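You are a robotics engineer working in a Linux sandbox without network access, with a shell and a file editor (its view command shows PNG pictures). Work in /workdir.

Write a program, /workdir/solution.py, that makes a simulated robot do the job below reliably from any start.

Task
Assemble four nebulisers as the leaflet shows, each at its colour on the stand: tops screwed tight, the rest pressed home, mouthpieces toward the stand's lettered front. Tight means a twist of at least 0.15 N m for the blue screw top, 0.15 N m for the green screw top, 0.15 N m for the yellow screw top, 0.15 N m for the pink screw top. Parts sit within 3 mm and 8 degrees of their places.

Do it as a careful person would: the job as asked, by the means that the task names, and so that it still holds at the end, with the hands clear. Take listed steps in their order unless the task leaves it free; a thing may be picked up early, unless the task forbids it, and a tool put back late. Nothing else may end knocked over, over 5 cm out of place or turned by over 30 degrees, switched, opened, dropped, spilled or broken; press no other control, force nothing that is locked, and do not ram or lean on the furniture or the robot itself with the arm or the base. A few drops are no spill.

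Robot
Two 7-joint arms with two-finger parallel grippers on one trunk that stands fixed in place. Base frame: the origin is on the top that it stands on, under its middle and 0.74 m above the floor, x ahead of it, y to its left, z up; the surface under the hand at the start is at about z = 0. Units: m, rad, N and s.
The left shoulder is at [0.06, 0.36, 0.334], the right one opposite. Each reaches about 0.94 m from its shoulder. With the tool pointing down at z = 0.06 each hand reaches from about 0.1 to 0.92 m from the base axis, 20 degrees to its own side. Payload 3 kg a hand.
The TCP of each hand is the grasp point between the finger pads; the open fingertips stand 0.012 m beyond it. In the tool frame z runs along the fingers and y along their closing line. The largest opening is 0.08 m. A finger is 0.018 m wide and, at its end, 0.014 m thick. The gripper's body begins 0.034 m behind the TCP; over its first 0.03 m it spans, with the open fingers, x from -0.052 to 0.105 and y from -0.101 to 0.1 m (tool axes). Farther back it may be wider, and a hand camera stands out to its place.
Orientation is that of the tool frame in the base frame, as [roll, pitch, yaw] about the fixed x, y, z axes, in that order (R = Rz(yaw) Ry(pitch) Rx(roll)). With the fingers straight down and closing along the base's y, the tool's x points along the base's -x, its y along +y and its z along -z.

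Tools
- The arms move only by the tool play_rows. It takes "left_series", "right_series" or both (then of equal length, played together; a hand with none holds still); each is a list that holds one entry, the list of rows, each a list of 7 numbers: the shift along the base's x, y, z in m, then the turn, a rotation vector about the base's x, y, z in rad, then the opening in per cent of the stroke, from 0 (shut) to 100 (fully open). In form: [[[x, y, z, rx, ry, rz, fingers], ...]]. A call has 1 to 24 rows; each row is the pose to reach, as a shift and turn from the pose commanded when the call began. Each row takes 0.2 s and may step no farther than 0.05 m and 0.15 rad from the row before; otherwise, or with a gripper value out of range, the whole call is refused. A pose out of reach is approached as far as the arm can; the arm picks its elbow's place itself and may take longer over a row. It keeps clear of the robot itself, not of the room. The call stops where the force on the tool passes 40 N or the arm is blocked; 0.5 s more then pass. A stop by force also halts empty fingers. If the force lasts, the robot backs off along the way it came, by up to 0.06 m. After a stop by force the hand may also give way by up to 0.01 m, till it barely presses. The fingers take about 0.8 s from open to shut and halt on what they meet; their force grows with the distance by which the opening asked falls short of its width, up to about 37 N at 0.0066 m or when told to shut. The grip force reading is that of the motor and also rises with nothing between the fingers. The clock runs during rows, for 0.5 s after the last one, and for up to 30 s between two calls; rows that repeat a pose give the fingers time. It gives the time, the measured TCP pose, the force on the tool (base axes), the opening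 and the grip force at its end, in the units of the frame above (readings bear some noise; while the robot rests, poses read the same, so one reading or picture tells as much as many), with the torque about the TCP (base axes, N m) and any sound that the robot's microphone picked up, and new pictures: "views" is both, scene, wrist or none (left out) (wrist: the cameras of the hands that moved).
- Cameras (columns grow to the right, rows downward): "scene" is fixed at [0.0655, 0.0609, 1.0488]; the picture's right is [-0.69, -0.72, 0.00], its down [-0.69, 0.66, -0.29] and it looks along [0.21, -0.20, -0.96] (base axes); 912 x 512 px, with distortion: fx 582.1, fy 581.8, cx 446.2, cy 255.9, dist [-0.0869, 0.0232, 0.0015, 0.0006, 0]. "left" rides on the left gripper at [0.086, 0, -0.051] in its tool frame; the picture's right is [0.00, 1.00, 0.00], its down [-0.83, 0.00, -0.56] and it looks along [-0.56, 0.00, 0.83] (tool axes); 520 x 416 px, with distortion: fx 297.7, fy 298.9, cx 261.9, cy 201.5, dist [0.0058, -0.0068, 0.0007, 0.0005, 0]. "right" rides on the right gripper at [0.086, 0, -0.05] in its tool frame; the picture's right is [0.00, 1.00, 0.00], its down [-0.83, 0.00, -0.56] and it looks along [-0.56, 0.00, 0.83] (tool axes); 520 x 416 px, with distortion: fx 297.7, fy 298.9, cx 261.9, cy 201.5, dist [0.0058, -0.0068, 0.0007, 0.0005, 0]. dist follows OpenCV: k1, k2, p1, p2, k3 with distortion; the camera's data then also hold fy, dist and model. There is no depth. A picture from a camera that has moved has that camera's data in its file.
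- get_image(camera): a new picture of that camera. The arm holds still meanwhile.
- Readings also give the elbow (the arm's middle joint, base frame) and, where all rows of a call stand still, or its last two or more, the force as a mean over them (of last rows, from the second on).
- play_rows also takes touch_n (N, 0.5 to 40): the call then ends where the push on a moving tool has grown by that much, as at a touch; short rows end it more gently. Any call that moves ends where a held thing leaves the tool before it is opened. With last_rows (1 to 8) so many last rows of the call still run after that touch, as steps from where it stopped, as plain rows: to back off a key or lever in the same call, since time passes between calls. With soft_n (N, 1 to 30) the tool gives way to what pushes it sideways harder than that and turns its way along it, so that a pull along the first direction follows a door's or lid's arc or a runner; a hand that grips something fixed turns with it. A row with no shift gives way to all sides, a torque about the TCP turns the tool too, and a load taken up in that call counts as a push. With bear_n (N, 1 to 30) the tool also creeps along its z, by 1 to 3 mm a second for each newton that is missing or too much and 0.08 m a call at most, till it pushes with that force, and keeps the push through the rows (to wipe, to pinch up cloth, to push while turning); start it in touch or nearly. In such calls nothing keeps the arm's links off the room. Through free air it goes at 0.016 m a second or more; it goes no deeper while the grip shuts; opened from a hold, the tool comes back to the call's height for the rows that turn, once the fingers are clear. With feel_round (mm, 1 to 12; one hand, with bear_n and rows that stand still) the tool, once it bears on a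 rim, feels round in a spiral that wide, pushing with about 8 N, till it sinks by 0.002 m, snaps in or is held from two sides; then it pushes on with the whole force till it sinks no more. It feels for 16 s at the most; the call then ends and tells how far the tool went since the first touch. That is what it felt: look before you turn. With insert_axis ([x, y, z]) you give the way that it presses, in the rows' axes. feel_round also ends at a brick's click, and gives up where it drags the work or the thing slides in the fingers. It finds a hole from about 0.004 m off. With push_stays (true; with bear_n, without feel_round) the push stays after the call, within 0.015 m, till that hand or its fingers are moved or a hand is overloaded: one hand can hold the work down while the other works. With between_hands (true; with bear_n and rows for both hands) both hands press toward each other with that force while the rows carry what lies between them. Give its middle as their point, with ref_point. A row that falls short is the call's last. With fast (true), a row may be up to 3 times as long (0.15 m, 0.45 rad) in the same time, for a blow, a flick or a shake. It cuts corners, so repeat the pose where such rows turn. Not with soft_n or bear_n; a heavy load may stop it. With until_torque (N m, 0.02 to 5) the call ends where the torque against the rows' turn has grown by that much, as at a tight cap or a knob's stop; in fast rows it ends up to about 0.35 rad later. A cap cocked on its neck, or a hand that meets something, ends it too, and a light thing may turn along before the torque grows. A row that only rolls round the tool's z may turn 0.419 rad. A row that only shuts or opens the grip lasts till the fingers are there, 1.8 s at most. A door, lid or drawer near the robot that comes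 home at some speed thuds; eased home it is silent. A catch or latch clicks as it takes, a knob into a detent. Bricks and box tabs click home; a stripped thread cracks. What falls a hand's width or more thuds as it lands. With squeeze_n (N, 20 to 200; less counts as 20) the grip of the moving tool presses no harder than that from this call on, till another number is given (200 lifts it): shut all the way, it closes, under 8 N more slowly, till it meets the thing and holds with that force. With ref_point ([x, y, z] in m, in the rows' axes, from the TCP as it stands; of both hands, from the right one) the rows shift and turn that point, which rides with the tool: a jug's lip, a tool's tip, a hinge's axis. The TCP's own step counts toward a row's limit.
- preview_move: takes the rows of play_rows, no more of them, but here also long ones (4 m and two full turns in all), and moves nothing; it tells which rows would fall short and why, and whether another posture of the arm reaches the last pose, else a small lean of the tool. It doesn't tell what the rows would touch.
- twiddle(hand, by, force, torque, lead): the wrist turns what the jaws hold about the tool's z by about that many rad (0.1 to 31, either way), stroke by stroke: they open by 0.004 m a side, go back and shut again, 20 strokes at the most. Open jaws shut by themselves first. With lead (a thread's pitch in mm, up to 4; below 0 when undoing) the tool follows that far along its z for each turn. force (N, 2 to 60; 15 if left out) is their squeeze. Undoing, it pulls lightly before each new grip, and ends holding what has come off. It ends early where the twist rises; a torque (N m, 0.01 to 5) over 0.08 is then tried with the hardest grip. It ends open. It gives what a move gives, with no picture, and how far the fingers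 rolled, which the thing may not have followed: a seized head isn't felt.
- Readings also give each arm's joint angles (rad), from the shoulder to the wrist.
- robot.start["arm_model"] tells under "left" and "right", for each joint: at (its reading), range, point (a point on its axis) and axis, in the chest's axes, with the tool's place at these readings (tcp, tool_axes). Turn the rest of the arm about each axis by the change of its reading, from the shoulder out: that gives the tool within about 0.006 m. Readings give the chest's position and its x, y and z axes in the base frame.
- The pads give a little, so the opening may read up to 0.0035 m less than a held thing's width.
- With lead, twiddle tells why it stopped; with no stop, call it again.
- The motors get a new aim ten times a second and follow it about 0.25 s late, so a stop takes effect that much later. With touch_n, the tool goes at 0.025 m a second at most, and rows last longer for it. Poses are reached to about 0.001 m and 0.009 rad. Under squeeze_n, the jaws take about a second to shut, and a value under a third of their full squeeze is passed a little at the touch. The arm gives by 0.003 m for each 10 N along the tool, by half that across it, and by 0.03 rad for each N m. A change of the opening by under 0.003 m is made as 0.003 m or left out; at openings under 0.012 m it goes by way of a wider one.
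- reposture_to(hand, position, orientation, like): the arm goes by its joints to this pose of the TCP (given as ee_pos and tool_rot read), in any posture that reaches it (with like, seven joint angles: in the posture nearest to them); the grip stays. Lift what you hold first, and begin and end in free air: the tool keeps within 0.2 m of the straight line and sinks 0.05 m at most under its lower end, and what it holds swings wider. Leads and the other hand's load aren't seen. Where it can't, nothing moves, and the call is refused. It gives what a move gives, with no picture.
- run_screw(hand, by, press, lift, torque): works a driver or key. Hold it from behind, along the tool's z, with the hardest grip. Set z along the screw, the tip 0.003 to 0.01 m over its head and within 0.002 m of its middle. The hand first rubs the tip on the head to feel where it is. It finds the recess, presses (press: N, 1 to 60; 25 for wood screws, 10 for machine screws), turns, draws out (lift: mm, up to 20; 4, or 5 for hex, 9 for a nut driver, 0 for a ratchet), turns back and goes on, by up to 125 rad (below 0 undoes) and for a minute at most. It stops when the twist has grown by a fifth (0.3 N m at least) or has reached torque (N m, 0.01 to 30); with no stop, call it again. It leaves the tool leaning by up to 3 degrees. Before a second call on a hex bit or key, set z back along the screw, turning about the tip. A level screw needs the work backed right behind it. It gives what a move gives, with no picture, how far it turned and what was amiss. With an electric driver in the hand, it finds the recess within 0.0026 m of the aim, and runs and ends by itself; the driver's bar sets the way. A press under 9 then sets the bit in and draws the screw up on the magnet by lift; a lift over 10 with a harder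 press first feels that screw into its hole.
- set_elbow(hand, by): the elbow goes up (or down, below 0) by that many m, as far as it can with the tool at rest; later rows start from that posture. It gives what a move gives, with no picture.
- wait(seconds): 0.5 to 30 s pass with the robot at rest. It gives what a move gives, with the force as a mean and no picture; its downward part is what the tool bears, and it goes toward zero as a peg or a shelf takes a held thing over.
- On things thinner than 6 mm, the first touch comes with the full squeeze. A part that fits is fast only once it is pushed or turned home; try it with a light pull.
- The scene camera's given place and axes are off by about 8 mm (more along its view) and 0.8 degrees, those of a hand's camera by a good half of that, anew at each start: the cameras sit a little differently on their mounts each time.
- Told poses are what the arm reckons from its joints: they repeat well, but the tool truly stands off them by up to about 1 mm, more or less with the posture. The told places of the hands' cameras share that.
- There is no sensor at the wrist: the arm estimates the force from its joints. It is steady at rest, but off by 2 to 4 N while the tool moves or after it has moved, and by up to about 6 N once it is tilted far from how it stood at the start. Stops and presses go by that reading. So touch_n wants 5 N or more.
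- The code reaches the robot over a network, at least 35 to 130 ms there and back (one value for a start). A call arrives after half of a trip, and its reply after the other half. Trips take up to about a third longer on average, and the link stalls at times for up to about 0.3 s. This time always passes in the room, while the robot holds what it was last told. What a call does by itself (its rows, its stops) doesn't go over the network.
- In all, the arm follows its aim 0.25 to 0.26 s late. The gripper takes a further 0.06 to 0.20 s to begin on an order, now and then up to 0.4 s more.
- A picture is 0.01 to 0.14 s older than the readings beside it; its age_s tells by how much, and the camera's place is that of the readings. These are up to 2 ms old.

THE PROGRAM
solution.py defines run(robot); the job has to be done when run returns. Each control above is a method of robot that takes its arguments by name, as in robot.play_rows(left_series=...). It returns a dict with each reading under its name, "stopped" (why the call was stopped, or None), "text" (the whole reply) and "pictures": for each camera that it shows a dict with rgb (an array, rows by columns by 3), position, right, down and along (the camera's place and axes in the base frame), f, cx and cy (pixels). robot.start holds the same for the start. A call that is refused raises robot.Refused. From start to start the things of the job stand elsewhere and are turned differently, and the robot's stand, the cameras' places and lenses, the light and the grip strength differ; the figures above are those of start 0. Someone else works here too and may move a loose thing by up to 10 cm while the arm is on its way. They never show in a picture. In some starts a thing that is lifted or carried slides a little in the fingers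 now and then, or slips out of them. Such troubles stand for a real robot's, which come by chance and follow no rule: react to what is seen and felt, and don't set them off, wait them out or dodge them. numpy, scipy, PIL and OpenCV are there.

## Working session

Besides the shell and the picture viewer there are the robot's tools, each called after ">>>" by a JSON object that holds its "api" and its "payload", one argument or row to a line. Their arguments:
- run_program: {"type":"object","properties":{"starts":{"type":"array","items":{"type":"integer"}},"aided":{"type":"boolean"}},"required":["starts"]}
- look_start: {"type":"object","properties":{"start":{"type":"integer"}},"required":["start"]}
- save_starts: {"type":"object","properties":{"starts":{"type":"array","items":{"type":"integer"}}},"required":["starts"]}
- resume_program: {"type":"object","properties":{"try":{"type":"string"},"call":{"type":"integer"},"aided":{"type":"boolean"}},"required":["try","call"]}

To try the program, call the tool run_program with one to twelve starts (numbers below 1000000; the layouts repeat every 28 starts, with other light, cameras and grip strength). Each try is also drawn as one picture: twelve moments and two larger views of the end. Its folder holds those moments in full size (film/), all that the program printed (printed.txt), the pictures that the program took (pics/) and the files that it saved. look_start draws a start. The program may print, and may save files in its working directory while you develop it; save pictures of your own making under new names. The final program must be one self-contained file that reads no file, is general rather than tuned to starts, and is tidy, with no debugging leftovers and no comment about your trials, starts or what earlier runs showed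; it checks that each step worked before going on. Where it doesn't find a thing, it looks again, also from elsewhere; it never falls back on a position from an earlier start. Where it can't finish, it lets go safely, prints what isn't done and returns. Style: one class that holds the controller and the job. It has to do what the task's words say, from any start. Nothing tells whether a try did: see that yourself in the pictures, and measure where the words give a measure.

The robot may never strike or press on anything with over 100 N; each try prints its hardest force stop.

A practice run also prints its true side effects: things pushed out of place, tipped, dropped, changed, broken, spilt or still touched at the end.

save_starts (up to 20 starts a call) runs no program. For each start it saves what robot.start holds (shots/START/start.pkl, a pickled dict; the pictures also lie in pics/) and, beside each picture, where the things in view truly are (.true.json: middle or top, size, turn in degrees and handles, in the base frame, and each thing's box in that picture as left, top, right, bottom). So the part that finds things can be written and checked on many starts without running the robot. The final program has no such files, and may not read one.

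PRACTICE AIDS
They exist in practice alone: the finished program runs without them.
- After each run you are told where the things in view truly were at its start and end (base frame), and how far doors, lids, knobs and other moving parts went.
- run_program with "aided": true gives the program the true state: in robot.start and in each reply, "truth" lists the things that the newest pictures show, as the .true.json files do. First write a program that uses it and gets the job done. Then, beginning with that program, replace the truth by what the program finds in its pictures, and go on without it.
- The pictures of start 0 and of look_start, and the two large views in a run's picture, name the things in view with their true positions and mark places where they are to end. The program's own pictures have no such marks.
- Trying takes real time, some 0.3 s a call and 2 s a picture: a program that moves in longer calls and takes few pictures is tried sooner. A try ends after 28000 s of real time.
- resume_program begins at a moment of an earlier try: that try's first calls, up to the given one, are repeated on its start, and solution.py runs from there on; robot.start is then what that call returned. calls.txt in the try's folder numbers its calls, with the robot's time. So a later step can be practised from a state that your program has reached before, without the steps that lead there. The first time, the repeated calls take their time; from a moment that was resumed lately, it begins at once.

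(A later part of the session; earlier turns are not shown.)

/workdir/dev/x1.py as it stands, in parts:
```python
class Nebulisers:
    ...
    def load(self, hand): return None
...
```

View /workdir/dev/a.png

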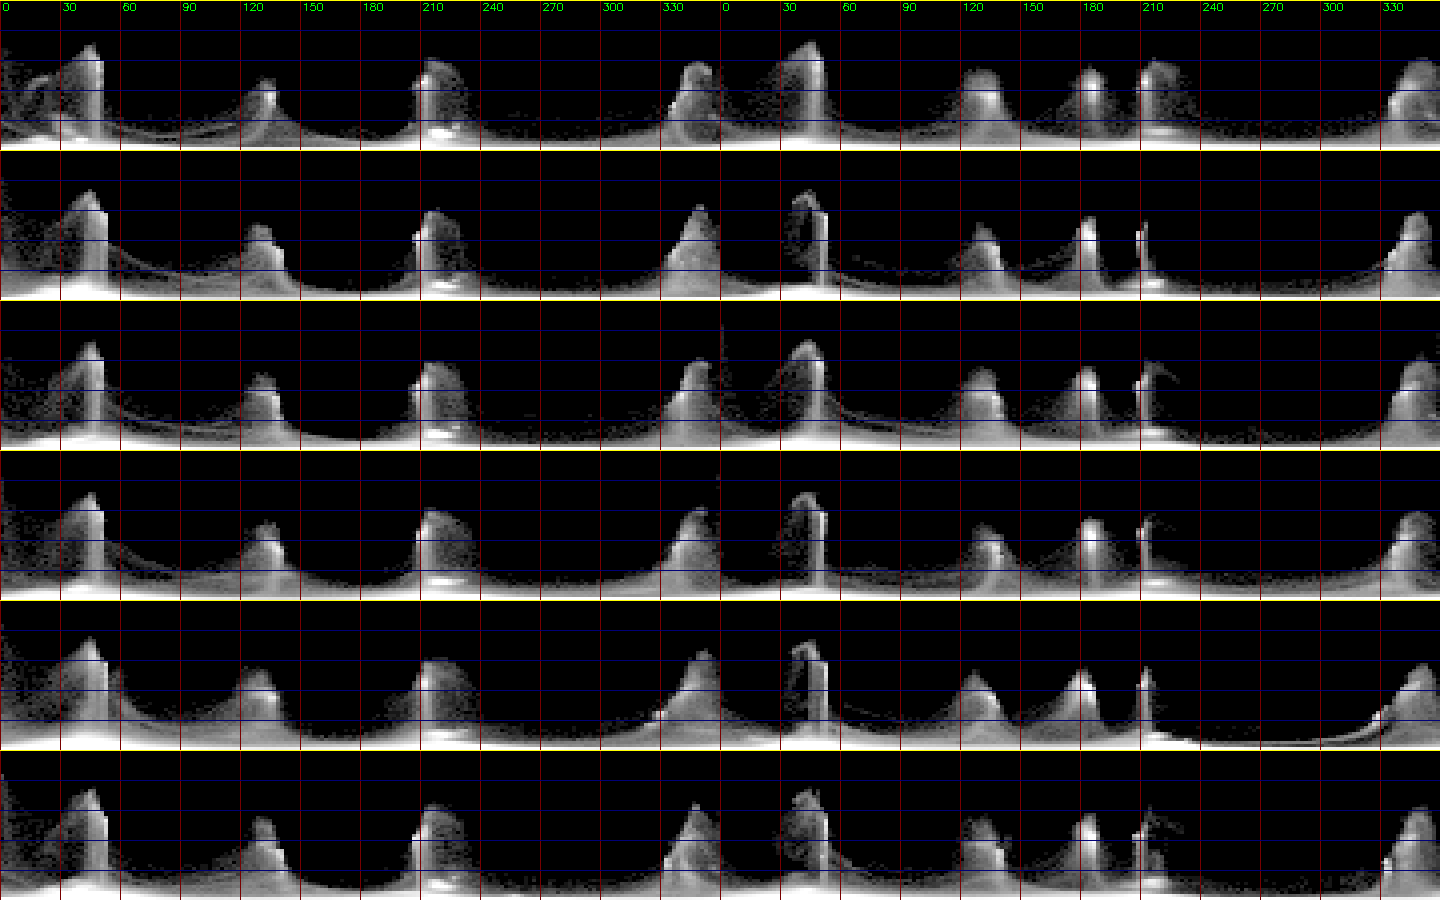

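```bash
cd /workdir && ls -R src dev | head -60 && cat src/00_head.py
```

```text
dev:
a.png
b.png
ba0.py
base.py
cal_left.pkl
cal_right.pkl
e1.py
e10.py
e11.py
e2.py
e3.py
e4.py
e5.py
e6.py
e7.py
e8.py
e9.py
hand.py
kin0.py
m0.png
m1.png
m2.png
m3.png
m4.png
m5.png
m6.png
mont.py
t.py
tile.py
x1.py
x2.py

src:
00_head.py
20_motion.py
"""Assemble four nebulisers on their stand, in the order of the leaflet.

The hand cameras are calibrated on the stand's labels. Parts are found by
fitting their outlines to the pictures, and every move is checked against a
model of the arms and of what stands on the table.
"""
import heapq
from types import SimpleNamespace as Record

import cv2
import numpy as np
from scipy import ndimage
from scipy.spatial.transform import Rotation

# ---- The robot (metres, radians) ----
SIDE = {"left": 1, "right": -1}
OTHER = {"left": "right", "right": "left"}
SHOULDER = {hand: np.array([0.06, 0.36 * side, 0.334]) for hand, side in SIDE.items()}
JOINT_SIGN = {"left": np.array([-1, 1, -1, 1, -1, 1, -1.0]), "right": np.ones(7)}
UPPER_ARM = np.array([0.0825, 0, 0.316])
FOREARM = np.array([-0.0825, 0, 0.384])
WRIST_TO_TCP = np.array([-0.088, 0, 0.207])
DOWN = np.diag([-1.0, 1.0, -1.0])
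UP = np.array([0, 0, 1.0])
STROKE = 0.08
CAMERA_AT = np.array([0.086, 0, -0.05])
CAMERA_LEAN = 0.597
# Boxes (low corner, high corner) in the tool frame; a finger's y counts from its pad.
HAND_BOXES = np.array([
    [[-0.023, -0.102, -0.070], [0.023, 0.102, -0.034]],
    [[-0.033, -0.102, -0.100], [0.033, 0.102, -0.070]],
    [[-0.046, -0.090, -0.140], [0.046, 0.090, -0.100]],
    [[-0.053, -0.021, -0.086], [-0.020, 0.021, -0.044]],
    [[0.030, -0.007, -0.095], [0.070, 0.007, -0.062]],
    [[0.070, -0.014, -0.079], [0.106, 0.014, -0.045]]])
FINGER_BOXES = np.array([
    [[-0.009, 0.000, -0.009], [0.009, 0.015, 0.012]],
    [[-0.010, 0.003, -0.021], [0.010, 0.021, -0.009]],
    [[-0.011, 0.006, -0.034], [0.011, 0.027, -0.021]]])
# Balls (x, y, z, radius) round the camera mast between the arms.
MAST = np.array([[0, 0, 0.03, 0.045], [0.035, 0, 0.08, 0.035]]
                + [[-0.15 * z, 0, z, 0.025] for z in np.arange(0.1, 0.95, 0.04)])
WALL_X = 0.64


def turn(axis, angle):
    """Rotation matrices about the x, y or z axis, for one angle or many."""
    angle = np.asarray(angle, float)
    i, j = {"x": (1, 2), "y": (2, 0), "z": (0, 1)}[axis]
    matrix = np.tile(np.eye(3), angle.shape + (1, 1))
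    matrix[..., i, i] = matrix[..., j, j] = np.cos(angle)
    matrix[..., j, i] = np.sin(angle)
    matrix[..., i, j] = -np.sin(angle)
    return matrix


def spin(vector):
    return Rotation.from_rotvec(vector).as_matrix()


def rotvec(matrix):
    return Rotation.from_matrix(matrix).as_rotvec()


def length(vectors):
    return np.sqrt(np.sum(np.square(vectors), axis=-1))


def tool(yaw, lean=0.0):
    """Fingers down and pointing toward yaw by lean; a positive lean lowers the camera."""
    return turn("z", yaw) @ turn("y", lean) @ DOWN


def ball_gaps(first, second):
    """Least gap between each set of balls in first (..., n, 4) and the balls second (m, 4)."""
    if not len(second):
        return np.ones(first.shape[:-2])
    a, b = first[..., :3], second[:, :3]
    square = (a * a).sum(-1)[..., None] + (b * b).sum(-1) - 2 * a @ b.T
    return (np.sqrt(np.maximum(square, 0)) - first[..., 3:] - second[:, 3]).min(axis=(-2, -1))


def balls(points, radius):
    points = np.reshape(points, (-1, 3))
    return np.column_stack([points, np.full(len(points), radius)])
```

```bash
cd /workdir && cat src/20_motion.py && cat dev/x1.py dev/x2.py
```

```text
    # ---- Kinematics ----

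    @staticmethod
    def frames(hand, q):
        """Places and axes of an arm's links, for one posture or many."""
        q = np.asarray(q) * JOINT_SIGN[hand]
        shoulder = turn("z", q[..., 0]) @ turn("y", q[..., 1])
        upper = shoulder @ turn("z", q[..., 2])
        fore = upper @ turn("y", q[..., 3]) @ turn("z", q[..., 4])
        last = fore @ turn("y", q[..., 5])
        elbow = SHOULDER[hand] + upper @ UPPER_ARM
        wrist = elbow + upper @ turn("y", q[..., 3]) @ FOREARM
        return Record(shoulder=shoulder, upper=upper, fore=fore, elbow=elbow, wrist=wrist,
                      p=wrist + last @ WRIST_TO_TCP, R=last @ turn("z", q[..., 6]))

    def solutions(self, hand, p, R):
        """The postures that reach a pose, sampled along the last joint's range."""
        low, high = self.limits[hand]
        q7 = np.linspace(low[6], high[6], 96) * JOINT_SIGN[hand][6]
        last = R @ turn("z", -q7)
        reach = p - last @ WRIST_TO_TCP - SHOULDER[hand]
        a, b = length(UPPER_ARM), length(FOREARM)
        bend = (length(reach) ** 2 - a * a - b * b) / (2 * a * b)
        q4 = (np.arccos(np.clip(bend, -1, 1)) + np.arctan2(UPPER_ARM[0], UPPER_ARM[2])
              - np.arctan2(FOREARM[0], FOREARM[2]))
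        in_fore = turn("y", -q4) @ UPPER_ARM + FOREARM
        in_last = np.einsum("nij,ni->nj", last, reach)
        flex = in_fore[:, 2] / np.hypot(in_last[:, 0], in_last[:, 2])
        found = []
        for sign6 in (1, -1):
            q6 = sign6 * np.arccos(np.clip(flex, -1, 1)) - np.arctan2(in_last[:, 0], in_last[:, 2])
            q6 = (q6 + 1.8) % (2 * np.pi) - 1.8
            seen = np.einsum("nij,nj->ni", turn("y", q6), in_last)
            q5 = np.angle((in_fore[:, 0] + 1j * in_fore[:, 1]) * (seen[:, 0] - 1j * seen[:, 1]))
            upper = last @ turn("y", -q6) @ turn("z", -q5) @ turn("y", -q4)
            for sign2 in (1, -1):
                q1 = np.arctan2(sign2 * upper[:, 1, 2], sign2 * upper[:, 0, 2])
                q2 = sign2 * np.arccos(np.clip(upper[:, 2, 2], -1, 1))
                q3 = np.arctan2(sign2 * upper[:, 2, 1], -sign2 * upper[:, 2, 0])
                q = np.stack([q1, q2, q3, q4, q5, q6, q7], 1) * JOINT_SIGN[hand]
                found.append(q[(abs(bend) < 1) & (abs(flex) < 1)])
        found = np.vstack(found)
        return found[((found > low + 0.02) & (found < high - 0.02)).all(1)]

    # ---- Clearances ----

    def links(self, hand, q):
        """Balls round an arm: those at its root, along its middle and at its end."""
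        f = self.frames(hand, q)
        root = SHOULDER[hand] + 0 * f.p
        y2, y3, y5 = f.shoulder[..., 1], f.upper[..., 1], f.fore[..., 1]
        z3, z5, y7, z7 = f.upper[..., 2], f.fore[..., 2], f.R[..., 1], f.R[..., 2]
        groups = (
            [(root - drop * UP, r) for drop, r in
             ((0.31, 0.075), (0.25, 0.068), (0.19, 0.06), (0.13, 0.06), (0.07, 0.06))]
            + [(root + s * y2, 0.057) for s in (-0.06, 0, 0.06)]
            + [(root + s * z3, 0.058) for s in (0.08, 0.15, 0.22)],
            [(f.elbow + s * y3, 0.06) for s in (-0.055, 0.055)]
            + [(f.wrist - s * z5, 0.058) for s in (0.3, 0.22)],
            [(f.wrist - 0.14 * z5 + 0.07 * y5, 0.028), (f.wrist - 0.07 * z5 + 0.08 * y5, 0.028)]
            + [(f.wrist + s * y5, 0.05) for s in (0, 0.07)]
            + [(f.p - s * z7, 0.047) for s in (0.245, 0.19, 0.135)])
        gripper = ([(f.p - 0.065 * z7 + s * y7, 0.034) for s in (-0.075, -0.025, 0.025, 0.075)]
                   + [(f.p + f.R @ [0.088, 0, -0.062], 0.022), (f.p + f.R @ [-0.035, 0, -0.065], 0.025),
                      (f.p - 0.005 * z7, 0.02)])
        return [np.stack([np.concatenate([c, np.full(c.shape[:-1] + (1,), r)], -1) for c, r in group], -2)
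                for group in (*groups, gripper)]

    def own_gap(self, hand, q):
        """Gap between an arm and itself, the mast and the other arm's resting place."""
        root, middle, end, gripper = self.links(hand, q)
        far = np.concatenate([end, gripper], -2)
        apart = length(far[..., :, None, :3] - root[..., None, :, :3]) - far[..., 3:] - root[..., None, :, 3]
        others = np.vstack([MAST, *self.links(OTHER[hand], self.rest[OTHER[hand]])])
        return np.minimum(apart.min(axis=(-2, -1)),
                          ball_gaps(np.concatenate([middle, far], -2), others) - 0.005)

    def arm_gap(self, hand, q, room):
        """Gap between an arm's links and the table, the wall and what stands about."""
        moving = np.concatenate(self.links(hand, q)[1:3], -2)
        bounds = np.minimum(moving[..., 2], WALL_X - moving[..., 0]) - moving[..., 3]
        return np.minimum(bounds.min(-1), ball_gaps(moving, room[room[:, 2] > 0.05][::2]) - 0.005)

    @staticmethod
    def hand_boxes(opening):
        finger = FINGER_BOXES + [0, opening / 2, 0]
        boxes = np.vstack([HAND_BOXES, finger, finger * [1, -1, 1]])
        return boxes.mean(1), abs(boxes[:, 1] - boxes[:, 0]) / 2

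    def hand_gap(self, p, R, opening, room, load=None):
        """Gap between the gripper at one pose, with its load (balls), and the room."""
        middle, half = self.hand_boxes(opening)
        near = room[length(room[:, :3] - (p - 0.05 * R[:, 2])) < 0.18]
        gap = min(0.04, (p[2] + middle @ R[2] - half @ abs(R[2])).min(),
                  WALL_X - (p[0] + middle @ R[0] + half @ abs(R[0])).max())
        if len(near):
            near = np.column_stack([(near[:, :3] - p) @ R, near[:, 3]])
            out = abs(near[:, None, :3] - middle) - half
            apart = length(np.maximum(out, 0)) + np.minimum(out.max(-1), 0) - near[:, 3:]
            gap = min(gap, apart.min(), 1 if load is None else ball_gaps(load, near))
        if load is not None:
            gap = min(gap, (p[2] + load[:, :3] @ R[2]).min())
        return gap

    # ---- Planning ----

    def postures(self, hand, p, R, room):
        """The clear postures for a pose, and how awkward each one is."""
        q = self.solutions(hand, p, R)
        if not len(q):
            return q, np.zeros(0)
        low, high = self.limits[hand]
        own, arm = self.own_gap(hand, q), self.arm_gap(hand, q, room)
        slack = np.minimum(q - low, high - q) / [0.4, 0.4, 0.4, 0.12, 0.4, 0.3, 0.3]
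        cost = (3 * (np.maximum(0, 1 - slack) ** 2).sum(1) + 6 * np.maximum(0, 1 - own / 0.04) ** 2
                + 4 * np.maximum(0, 1 - arm / 0.03) ** 2 + 0.12 * (q[:, [0, 2, 4]] ** 2).sum(1)
                + 2 * np.maximum(0, 1 - q[:, 3] / 1.2) + 3 * (0.66 - self.frames(hand, q).elbow[:, 2]))
        clear = (own > 0.002) & (arm > 0.005)
        return q[clear], cost[clear]

    def chain(self, hand, poses, room):
        """Cost and first posture of the best way through poses that needs no change of posture."""
        later, total = None, None
        for p, R in reversed(poses):
            q, cost = self.postures(hand, p, R, room)
            cost = cost / len(poses)
            if later is not None and len(q):
                step = q[:, None] - later
                swing = length(step[..., :6])
                step_cost = np.where((swing < 1.1) & (abs(step[..., 6]) < 2.6), 2 * swing ** 2, np.inf)
                cost = cost + (step_cost + total).min(1)
            if not np.isfinite(cost).any():
                return np.inf, None
            later, total = q, cost
        total = total + 0.15 * length(later - self.joints(hand))
        return total.min(), later[np.argmin(total)]

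    def leg_gaps(self, hand, q, room):
        """For each posture, the gap to the robot itself and the gap to the room."""
        f = self.frames(hand, q)
        load = self.load(hand)
        gripper = [self.hand_gap(p, R, self.width(hand), room, load) for p, R in zip(f.p, f.R)]
        return self.own_gap(hand, q), np.minimum(self.arm_gap(hand, q, room), gripper)

    def leg_clear(self, hand, first, second, room):
        """Whether moving the joints evenly from one posture to another is safe."""
        q = np.linspace(first, second, 4 + int(abs(second - first).max() / 0.05))
        p = self.frames(hand, q).p
        if (p[:, 2].min() < min(p[0, 2], p[-1, 2]) - 0.035
                or length(p - np.linspace(p[0], p[-1], len(p))).max() > 0.15):
            return False
        own, gaps = self.leg_gaps(hand, q, room)
        from_start, to_end = length(p - p[0]), length(p - p[-1])
        wanted = np.minimum(0.022, np.minimum(gaps[0] + 0.15 * from_start, gaps[-1] + 0.15 * to_end))
        return own.min() > min(0.008, own[0], own[-1]) - 0.003 and (gaps > wanted - 0.003).all()

    def route(self, hand, goal, barred):
        """Postures from the present one to the goal, joined by safe legs."""
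        room = self.room()
        nodes = [self.joints(hand), goal]
        if not barred and self.leg_clear(hand, *nodes, room):
            return [goal]
        ends = [self.frames(hand, q) for q in nodes]
        for q, f in zip(nodes[:2], ends):
            outward = (f.p - SHOULDER[hand]) * [1, 1, 0]
            outward *= max(0, 0.34 / length(outward) - 1)
            inward = np.array([min(0, 0.42 - f.p[0]), 0, 0])
            for shift in (0.05 * UP, 0.12 * UP, 0.05 * UP + outward + inward, 0.16 * UP + outward + inward):
                near, cost = self.postures(hand, f.p + shift, f.R, room)
                if len(near):
                    nodes.append(near[np.argmin(cost + 4 * length(near - q))])
        for height in (0.2, 0.33):
            for x, y in ((0.38, 0.36), (0.36, 0.1), (0.3, 0.58)):
                near, cost = self.postures(hand, np.array([x, y * SIDE[hand], height]), DOWN, room)
                if len(near):
                    for roll in (nodes[0][6], goal[6]):
                        nodes.append(np.append(near[np.argmin(cost)][:6], roll))
        queue, done = [(0.0, 0.0, [0])], set()
        while queue:
            _, cost, way = heapq.heappop(queue)
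            here = nodes[way[-1]]
            if way[-1] in done or (len(way) > 1 and not self.leg_clear(hand, nodes[way[-2]], here, room)):
                continue
            if way[-1] == 1:
                return [nodes[i] for i in way[1:]]
            done.add(way[-1])
            for i, q in enumerate(nodes):
                if i not in done and not any(length(a - here) + length(b - q) < 0.3 for a, b in barred):
                    further = cost + 0.5 + length(q - here)
                    heapq.heappush(queue, (further + length(goal - q), further, way + [i]))
        return None

    # ---- Moving ----

    def call(self, control, **arguments):
        """Use one of the robot's controls and keep its readings."""
        self.now = getattr(self.robot, control)(**arguments)
        self.sounds += str(self.now.get("heard") or "")
        if self.held and "left the tool" in (self.now["stopped"] or ""):
            raise RuntimeError("a part slipped out of the fingers")
        return self.now["stopped"]

    def pose(self, hand):
        return (np.array(self.now[hand + "_ee_pos"]),
                Rotation.from_euler("xyz", self.now[hand + "_tool_rot"]).as_matrix())

    def joints(self, hand):
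        return np.array(self.now[hand + "_joint angles"])

    def width(self, hand):
        return self.now[hand + "_grip_width"]

    def rows(self, hand, shift=(0, 0, 0), twist=(0, 0, 0), stride=0.03, still=1):
        """The arguments of one call that shifts and turns a hand evenly, then stands still."""
        change = np.concatenate([shift, twist])
        count = int(np.clip(np.ceil(max(length(shift) / stride, length(twist) / 0.14)), 1, 24 - still))
        shares = np.minimum(1, np.arange(1, count + still + 1) / count)
        fingers = 100 * float(self.opening[hand]) / STROKE
        return {hand + "_series": [[(change * share).tolist() + [fingers] for share in shares]]}

    def play(self, hand, shift=(0, 0, 0), twist=(0, 0, 0), stride=0.03, still=1, **options):
        return self.call("play_rows", views="none", **self.rows(hand, shift, twist, stride, still), **options)

    def move(self, hand, p, R=None, within=0.003, stride=0.03):
        """Go straight to a pose through free air; tell whether the hand got there."""
        R = self.pose(hand)[1] if R is None else R
        for attempt in range(5):
            here, turned = self.pose(hand)
            shift, twist = p - here, rotvec(R @ turned.T)
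            if attempt == 4 or (length(shift) < within and length(twist) < 0.006 + 8 * within):
                break
            if self.play(hand, shift, twist, stride):
                raise RuntimeError("the arm was stopped on its way")
        return length(shift) < max(within, 0.002) and length(twist) < 0.04

    def fingers(self, hand, opening):
        self.opening[hand] = float(np.clip(opening, 0, STROKE))
        self.play(hand, still=0)

    def travel(self, hand, goal):
        """Take an arm to a posture, the other one resting; tell whether it got there."""
        other = OTHER[hand]
        if goal is not self.rest[hand] and length(self.joints(other) - self.rest[other]) > 0.3:
            if not self.travel(other, self.rest[other]):
                return False
        barred = []
        for _ in range(4):
            way = self.route(hand, goal, barred)
            if way is None:
                break
            try:
                for q in way:
                    f = self.frames(hand, q)
                    if self.call("reposture_to", hand=hand, position=f.p.tolist(), like=q.tolist(),
                                 orientation=Rotation.from_matrix(f.R).as_euler("xyz").tolist()):
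                        raise RuntimeError("the arm was stopped on its way")
                return True
            except self.robot.Refused:
                barred.append((self.joints(hand), q))
        return False

class Nebulisers:
    def __init__(self, robot):
        self.robot, self.now, self.sounds, self.held = robot, robot.start, "", None
        self.limits = {h: np.array(robot.start["arm_model"][h]["range"]).T for h in SIDE}
        self.opening = {h: STROKE for h in SIDE}
        self.rest = {h: np.array([-0.9, -0.35, 0, 2.5, 0, 1.0, -0.8]) for h in SIDE}
    def load(self, hand): return None
    def room(self):
        y, s = np.meshgrid(np.arange(-0.45, 0.36, 0.025), np.arange(0, 0.32, 0.025))
        leaf = balls(np.stack([0.46 + 0.5 * s, y, 0.866 * s], -1), 0.005)
        x, y = np.meshgrid(np.arange(0.24, 0.46, 0.04), np.arange(-0.6, 0.5, 0.04))
        return np.vstack([leaf, balls(np.stack([x, y, 0*x+0.04], -1), 0.015)])
    def view_pose(self, target, dist, yaw, pitch):
        R = tool(yaw, CAMERA_LEAN - pitch)
        along = R @ [-np.sin(CAMERA_LEAN), 0, np.cos(CAMERA_LEAN)]
        return target - dist * along - R @ CAMERA_AT, R
    def goto(self, hand, poses, tag):
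        import time; t=time.time(); room = self.room()
        c = sorted([(*self.chain(hand, [ps], room), i) for i, ps in enumerate(poses) if self.hand_gap(*ps, 0.08, room) > 0.02], key=lambda a: a[0])
        for cost, q, i in c[:3]:
            if q is None: break
            t0=self.now['time']
            ok=self.travel(hand, q)
            print(tag, hand, i, 'cost %.1f'%cost, ok, 'cpu %.1f dt %.1f'%(time.time()-t, self.now['time']-t0), np.round(q, 2), 'own %.3f'%self.own_gap(hand,q))
            if ok:
                self.shot(hand, tag); return True
        print(tag, 'FAILED')
    def shot(self, hand, tag):
        r = self.robot.get_image(camera=hand); self.log.append((tag, hand, {**self.now, **r}))
        for t in r.get('truth', []): self.truth[(t['name'], round(t['centre'][0],2) if 'cone' in t['name'] else 0, round(t['centre'][1],2) if 'cone' in t['name'] else 0)] = t
def run(robot):
    import pickle
    n = Nebulisers(robot); n.log = []; n.truth = {}
    for h in SIDE:
        p, R = n.pose(h); n.move(h, np.array([p[0], p[1], max(p[2], 0.34)]))
    for h in SIDE: n.move(h, np.array([min(0.46,n.pose(h)[0][0]), *n.pose(h)[0][1:]]))
    for h in SIDE:
        s = SIDE[h]
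        for x, y in ((0.22, 0.48), (0.42, 0.48), (0.42, 0.22), (0.22, 0.22), (0.30, 0.02)):
            y = y * s - 0.05
            n.goto(h, [n.view_pose(np.array([x, y, 0]), 0.36, yaw, 0) for yaw in np.arange(12) * np.pi / 6], 'survey')
        st = [t for t in n.truth.values() if t['name'] == 'nebuliser stand'][0]
        c = np.array([*st['centre'][:2], 0.022]); yaw = np.radians(st['yaw'])
        room = n.room()
        for z in (0.11,):
            for k in range(4):
                n.goto(h, [(c + [0, 0, z], tool(yaw + k * np.pi / 2 + d)) for d in (0.3, -0.3, 0)], 'cal')
        for k in range(2):
            n.goto(h, [n.view_pose(c, 0.22, yaw + np.pi / 2 + k * np.pi + d, 0.05) for d in (0, -0.5, 0.5)], 'cal')
    for t in n.truth.values():
        if any(k in t['name'] for k in ('tray', 'leaf')) or not any(k in t['name'] for k in ('cup', 'cone', 'top', 'valve', 'mouth', 'mask')): print(t['name'], t['centre'], t['size'], t['yaw'], t['tilt'])
    pickle.dump((n.log, n.truth), open('log.pkl', 'wb'))
```

```bash
cd /workdir && ls runs runs/018_start1 runs/018_start1/pics | head -90 && cat dev/tile.py && cat dev/ba0.py | head -120
```

```text
runs:
002_start1
004_start1
005_start1
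006_start1
007_start1
008_start1
009_start1
010_start1
011_start1
012_start1
013_start1
014_start1
015_start1
016_start1
017_start1
018_start0
018_start1
018_start10
018_start20
018_start21
018_start7

runs/018_start1:
calls.txt
film
film.png
log.pkl
pics
printed.txt
solution.py

runs/018_start1/pics:
000_left.json
000_left.png
000_right.json
000_right.png
000_scene.json
000_scene.png
008_left.json
008_left.png
011_left.json
011_left.png
013_left.json
013_left.png
015_left.json
015_left.png
018_left.json
018_left.png
020_left.json
020_left.png
022_left.json
022_left.png
025_left.json
025_left.png
028_left.json
028_left.png
030_left.json
030_left.png
033_left.json
033_left.png
038_right.json
038_right.png
040_right.json
040_right.png
042_right.json
042_right.png
044_right.json
044_right.png
047_right.json
047_right.png
050_right.json
050_right.png
053_right.json
053_right.png
055_right.json
055_right.png
058_right.json
058_right.png
060_right.json
060_right.png
063_right.json
063_right.png
import sys, cv2, numpy as np
def tile(ims,cols):
    h=max(i.shape[0] for i in ims); w=max(i.shape[1] for i in ims)
    rows=(len(ims)+cols-1)//cols
    o=np.zeros((rows*h,cols*w,3),np.uint8)
    for k,i in enumerate(ims): o[k//cols*h:k//cols*h+i.shape[0],k%cols*w:k%cols*w+i.shape[1]]=i
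    return o
if __name__=='__main__':
    out,cols,sc=sys.argv[1],int(sys.argv[2]),float(sys.argv[3])
    ims=[]
    for f in sys.argv[4:]:
        i=cv2.imread(f)
        if 'left' in f or 'right' in f: i=i[::-1,::-1]
        i=cv2.resize(i,None,fx=sc,fy=sc,interpolation=cv2.INTER_CUBIC if sc>1 else cv2.INTER_AREA)
        cv2.putText(i,f.split('/')[-1][:-4],(4,14),0,0.5,(0,0,255),1)
        ims.append(i)
    cv2.imwrite(out,tile(ims,cols))
exec(open('dev/base.py').read())
import cv2
from scipy.optimize import least_squares
from scipy.ndimage import map_coordinates
np.set_printoptions(precision=3,suppress=True,linewidth=200)
L=pickle.load(open('runs/006_start1/log.pkl','rb'))
def camR(p): 
    M=np.stack([p['right'],p['down'],p['along']],1); u,_,v=np.linalg.svd(M); return u@v
def proj(p,C,R,X,k=(0,0,0)):
    d=(X-C)@R; x=d[...,0]/d[...,2]; y=d[...,1]/d[...,2]; k1,k2,p1,p2,_=p['dist']; r=x*x+y*y; g=1+k1*r+k2*r*r
    xd=x*g+2*p1*x*y+p2*(r+2*x*x); yd=y*g+p1*(r+2*y*y)+2*p2*x*y
    return np.stack([p['f']*(1+k[0])*xd+p['cx']+k[1],p['fy']*(1+k[0])*yd+p['cy']+k[2]],-1)
def model(x):
    sx,sy,sz,yaw,sp,w,hh=x[:7]
    t=np.linspace(-0.8,0.8,9); t2=np.linspace(-0.55,0.55,3)
    P=[];N=[]
    for i in range(4):
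        c=np.array([(i-1.5)*sp,-0.03])
        for s in(1,-1):
            P+= [c+[a*w/2,s*hh/2] for a in t]; N+=[[1,0]]*9
            P+= [c+[s*w/2,a*hh/2] for a in t2]; N+=[[0,1]]*3
    P=np.array(P);N=np.array(N,float); R2=rz(yaw)[:2,:2]
    return np.c_[P@R2.T+[sx,sy],np.full(len(P),sz)],np.c_[N@R2.T,np.zeros(len(P))]
def cam(p,x):
    R=camR(p); return p['position']+R@x[7:10],R@Rot.from_rotvec(x[10:13]).as_matrix()
for h in('right','left'):
  for free in (0,1):
    V=[r['pictures'][h] for t,r in L if t=='cal' and h in r.get('pictures',{})]
    x=np.r_[0.277,0.06,0.02,np.radians(-88),0.075,0.04,0.014,np.zeros(6),0,0,0,0]
    for it,rng in enumerate((12,8,5,3,3,3)):
        obs=[]
        for p in V:
            im=p['rgb'].astype(np.float32); ch=(im.max(2)-im.min(2))
            C,R=cam(p,x); X,T=model(x); uv=proj(p,C,R,X,x[14:17]); t=proj(p,C,R,X+T*1e-4,x[14:17])-uv; t/=np.linalg.norm(t,axis=1)[:,None]; n=t[:,::-1]*[1,-1]
            cen=np.repeat(uv.reshape(4,-1,2).mean(1),24,0); n*=np.sign(((uv-cen)*n).sum(1))[:,None]
            s=np.arange(-rng,rng+.01,0.25); S=uv[:,None]+n[:,None]*s[:,None]
            v=map_coordinates(cv2.GaussianBlur(ch,(0,0),0.7),[S[...,1],S[...,0]],order=1,cval=np.nan)
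            g=v[:,:-4]-v[:,4:]; ok=np.isfinite(g).all(1); g=np.nan_to_num(g); 
            w=np.maximum(0,g-0.5*g.max(1)[:,None]); d=(w*s[2:-2]).sum(1)/(w.sum(1)+1e-9); ok&=(g.max(1)>6)&(uv[:,1]<310)
            obs.append((ok,uv+n*d[:,None],n))
        def res(x,split=False):
            X,T=model(x); o=[]
            for p,(ok,e,n) in zip(V,obs):
                C,R=cam(p,x); o.append((((proj(p,C,R,X,x[14:17])-e)*n).sum(1)+x[13])[ok])
            if split: return o
            return np.r_[np.concatenate(o),x[14:17]*(0.01 if free else 1e4),(x[4]-0.075)*1e5*(it<2 or free),(x[5:7]-[0.04,0.014])*1e5*(it<2),x[13]*100*(it<2)]
        x=least_squares(res,x,loss='soft_l1',f_scale=0.3,x_scale='jac').x
    print(h,'stand',x[:3]*1000,np.degrees(x[3]),x[4:7]*1000,'cam',x[7:10]*1000,np.degrees(x[10:13]),'bias',x[13],'intr',x[14:17])
    print('  rms',np.array([np.sqrt(np.mean(o**2)) for o in res(x,True)]))
    if free: pickle.dump(x,open(f'dev/cal_{h}.pkl','wb'))
    # per view stand position
    for p,(ok,e,n) in zip(V,obs):
        def r1(d):
            y=x.copy(); y[:3]+=d; X,T=model(y); C,R=cam(p,y); return (((proj(p,C,R,X,x[14:17])-e)*n).sum(1)+x[13])[ok]
        o=least_squares(r1,np.zeros(3),loss='soft_l1',f_scale=0.3,x_scale='jac')
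        if not free: print('    ',o.x*1000,np.sqrt(np.mean(o.fun**2)).round(3))
import sys; sys.path.insert(0,'dev')
from tile import tile
x=pickle.load(open('dev/cal_right.pkl','rb'))
V=[r['pictures']['right'] for t,r in L if t=='cal' and 'right' in r.get('pictures',{})]
o=[]
for p in [V[i] for i in (0,1,3,5,7,9)]:
  for z in(0,0.0125):
    a,b=np.meshgrid(np.arange(-0.015,0.015,1e-4),np.arange(0.015,-0.015,-1e-4))
    X=np.stack([a+0.0375,b,a*0+z],-1)@rz(x[3]).T+x[:3]
    C,R=cam(p,x); uv=proj(p,C,R,X,x[14:17]).astype(np.float32)
    im=cv2.remap(np.ascontiguousarray(p['rgb'][:,:,::-1]),uv[...,0],uv[...,1],cv2.INTER_CUBIC)
    cv2.circle(im,(150,150),30,(0,0,255)); o.append(im)
cv2.imwrite('dev/a.png',tile(o[::2]+o[1::2],6))
p=V[1]; a,b=np.meshgrid(np.arange(-0.17,0.17,2e-4),np.arange(0.06,-0.06,-2e-4)); X=np.stack([a,b,a*0],-1)@rz(x[3]).T+x[:3]
C,R=cam(p,x); uv=proj(p,C,R,X,x[14:17]).astype(np.float32); im=cv2.remap(np.ascontiguousarray(p['rgb'][:,:,::-1]),uv[...,0],uv[...,1],cv2.INTER_CUBIC)
cv2.rectangle(im,(75,100),(1625,500),(0,0,255))
cv2.imwrite('dev/a.png',np.vstack([tile(o[::2]+o[1::2],6)[:,:1700],im[:,:1700]]))
```

View /workdir/start0/pics/000_scene.png

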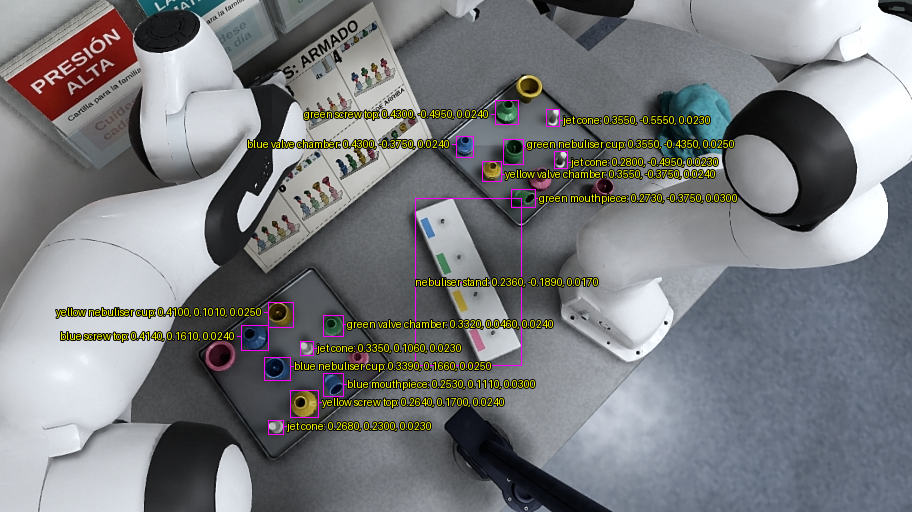

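```bash
cd /workdir && python dev/tile.py dev/a.png 4 0.9 $(ls runs/018_start1/pics/*_right.png | tail -n +2) && python dev/tile.py dev/b.png 4 0.9 $(ls runs/018_start21/pics/*_left.png | tail -n +2) && python - <<'E'
import pickle
log,truth=pickle.load(open('runs/018_start1/log.pkl','rb'))
for k,t in truth.items(): print(t)
E
```

```text
{'name': 'nebuliser stand', 'centre': [0.277, 0.06, 0.017], 'size': [0.31, 0.08, 0.034], 'yaw': -88.0, 'tilt': 0, 'foot_top_z': [0.0, 0.035]}
{'name': 'jet cone', 'centre': [0.193, -0.297, 0.019], 'size': [0.022, 0.022, 0.038], 'yaw': -142.0, 'tilt': 0, 'foot_top_z': [0.0, 0.038]}
{'name': 'jet cone', 'centre': [0.28, 0.455, 0.023], 'size': [0.022, 0.022, 0.038], 'yaw': -90.0, 'tilt': 0, 'foot_top_z': [0.004, 0.042]}
{'name': 'jet cone', 'centre': [0.355, -0.355, 0.023], 'size': [0.022, 0.022, 0.038], 'yaw': -90.0, 'tilt': 0, 'foot_top_z': [0.004, 0.042]}
{'name': 'jet cone', 'centre': [0.355, 0.335, 0.023], 'size': [0.022, 0.022, 0.038], 'yaw': -90.0, 'tilt': 0, 'foot_top_z': [0.004, 0.042]}
{'name': 'blue nebuliser cup', 'centre': [0.355, 0.395, 0.025], 'size': [0.036, 0.036, 0.041], 'yaw': -90.0, 'tilt': 0, 'foot_top_z': [0.004, 0.045]}
{'name': 'blue screw top', 'centre': [0.43, 0.395, 0.024], 'size': [0.045, 0.045, 0.04], 'yaw': -90.0, 'tilt': 0, 'foot_top_z': [0.004, 0.044]}
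{'name': 'blue valve chamber', 'centre': [0.43, -0.175, 0.024], 'size': [0.034, 0.034, 0.039], 'yaw': -90.0, 'tilt': 0, 'foot_top_z': [0.004, 0.043]}
{'name': 'blue mouthpiece', 'centre': [0.273, 0.335, 0.03], 'size': [0.026, 0.041, 0.051], 'yaw': -90.0, 'tilt': 0, 'foot_top_z': [0.004, 0.055]}
{'name': 'green nebuliser cup', 'centre': [0.355, -0.235, 0.025], 'size': [0.036, 0.036, 0.041], 'yaw': -90.0, 'tilt': 0, 'foot_top_z': [0.004, 0.045]}
{'name': 'green screw top', 'centre': [0.43, -0.295, 0.024], 'size': [0.045, 0.045, 0.04], 'yaw': -90.0, 'tilt': 0, 'foot_top_z': [0.004, 0.044]}
{'name': 'green valve chamber', 'centre': [0.355, 0.275, 0.024], 'size': [0.034, 0.034, 0.039], 'yaw': -90.0, 'tilt': 0, 'foot_top_z': [0.004, 0.043]}
{'name': 'green mouthpiece', 'centre': [0.268, -0.174, 0.017], 'size': [0.026, 0.041, 0.051], 'yaw': 43.0, 'tilt': 89, 'foot_top_z': [0.004, 0.031]}
{'name': 'yellow nebuliser cup', 'centre': [0.43, 0.335, 0.025], 'size': [0.036, 0.036, 0.041], 'yaw': -90.0, 'tilt': 0, 'foot_top_z': [0.004, 0.045]}
{'name': 'yellow screw top', 'centre': [0.28, 0.395, 0.024], 'size': [0.045, 0.045, 0.04], 'yaw': -90.0, 'tilt': 0, 'foot_top_z': [0.004, 0.044]}
{'name': 'yellow valve chamber', 'centre': [0.355, -0.175, 0.024], 'size': [0.034, 0.034, 0.039], 'yaw': -90.0, 'tilt': 0, 'foot_top_z': [0.004, 0.043]}
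```

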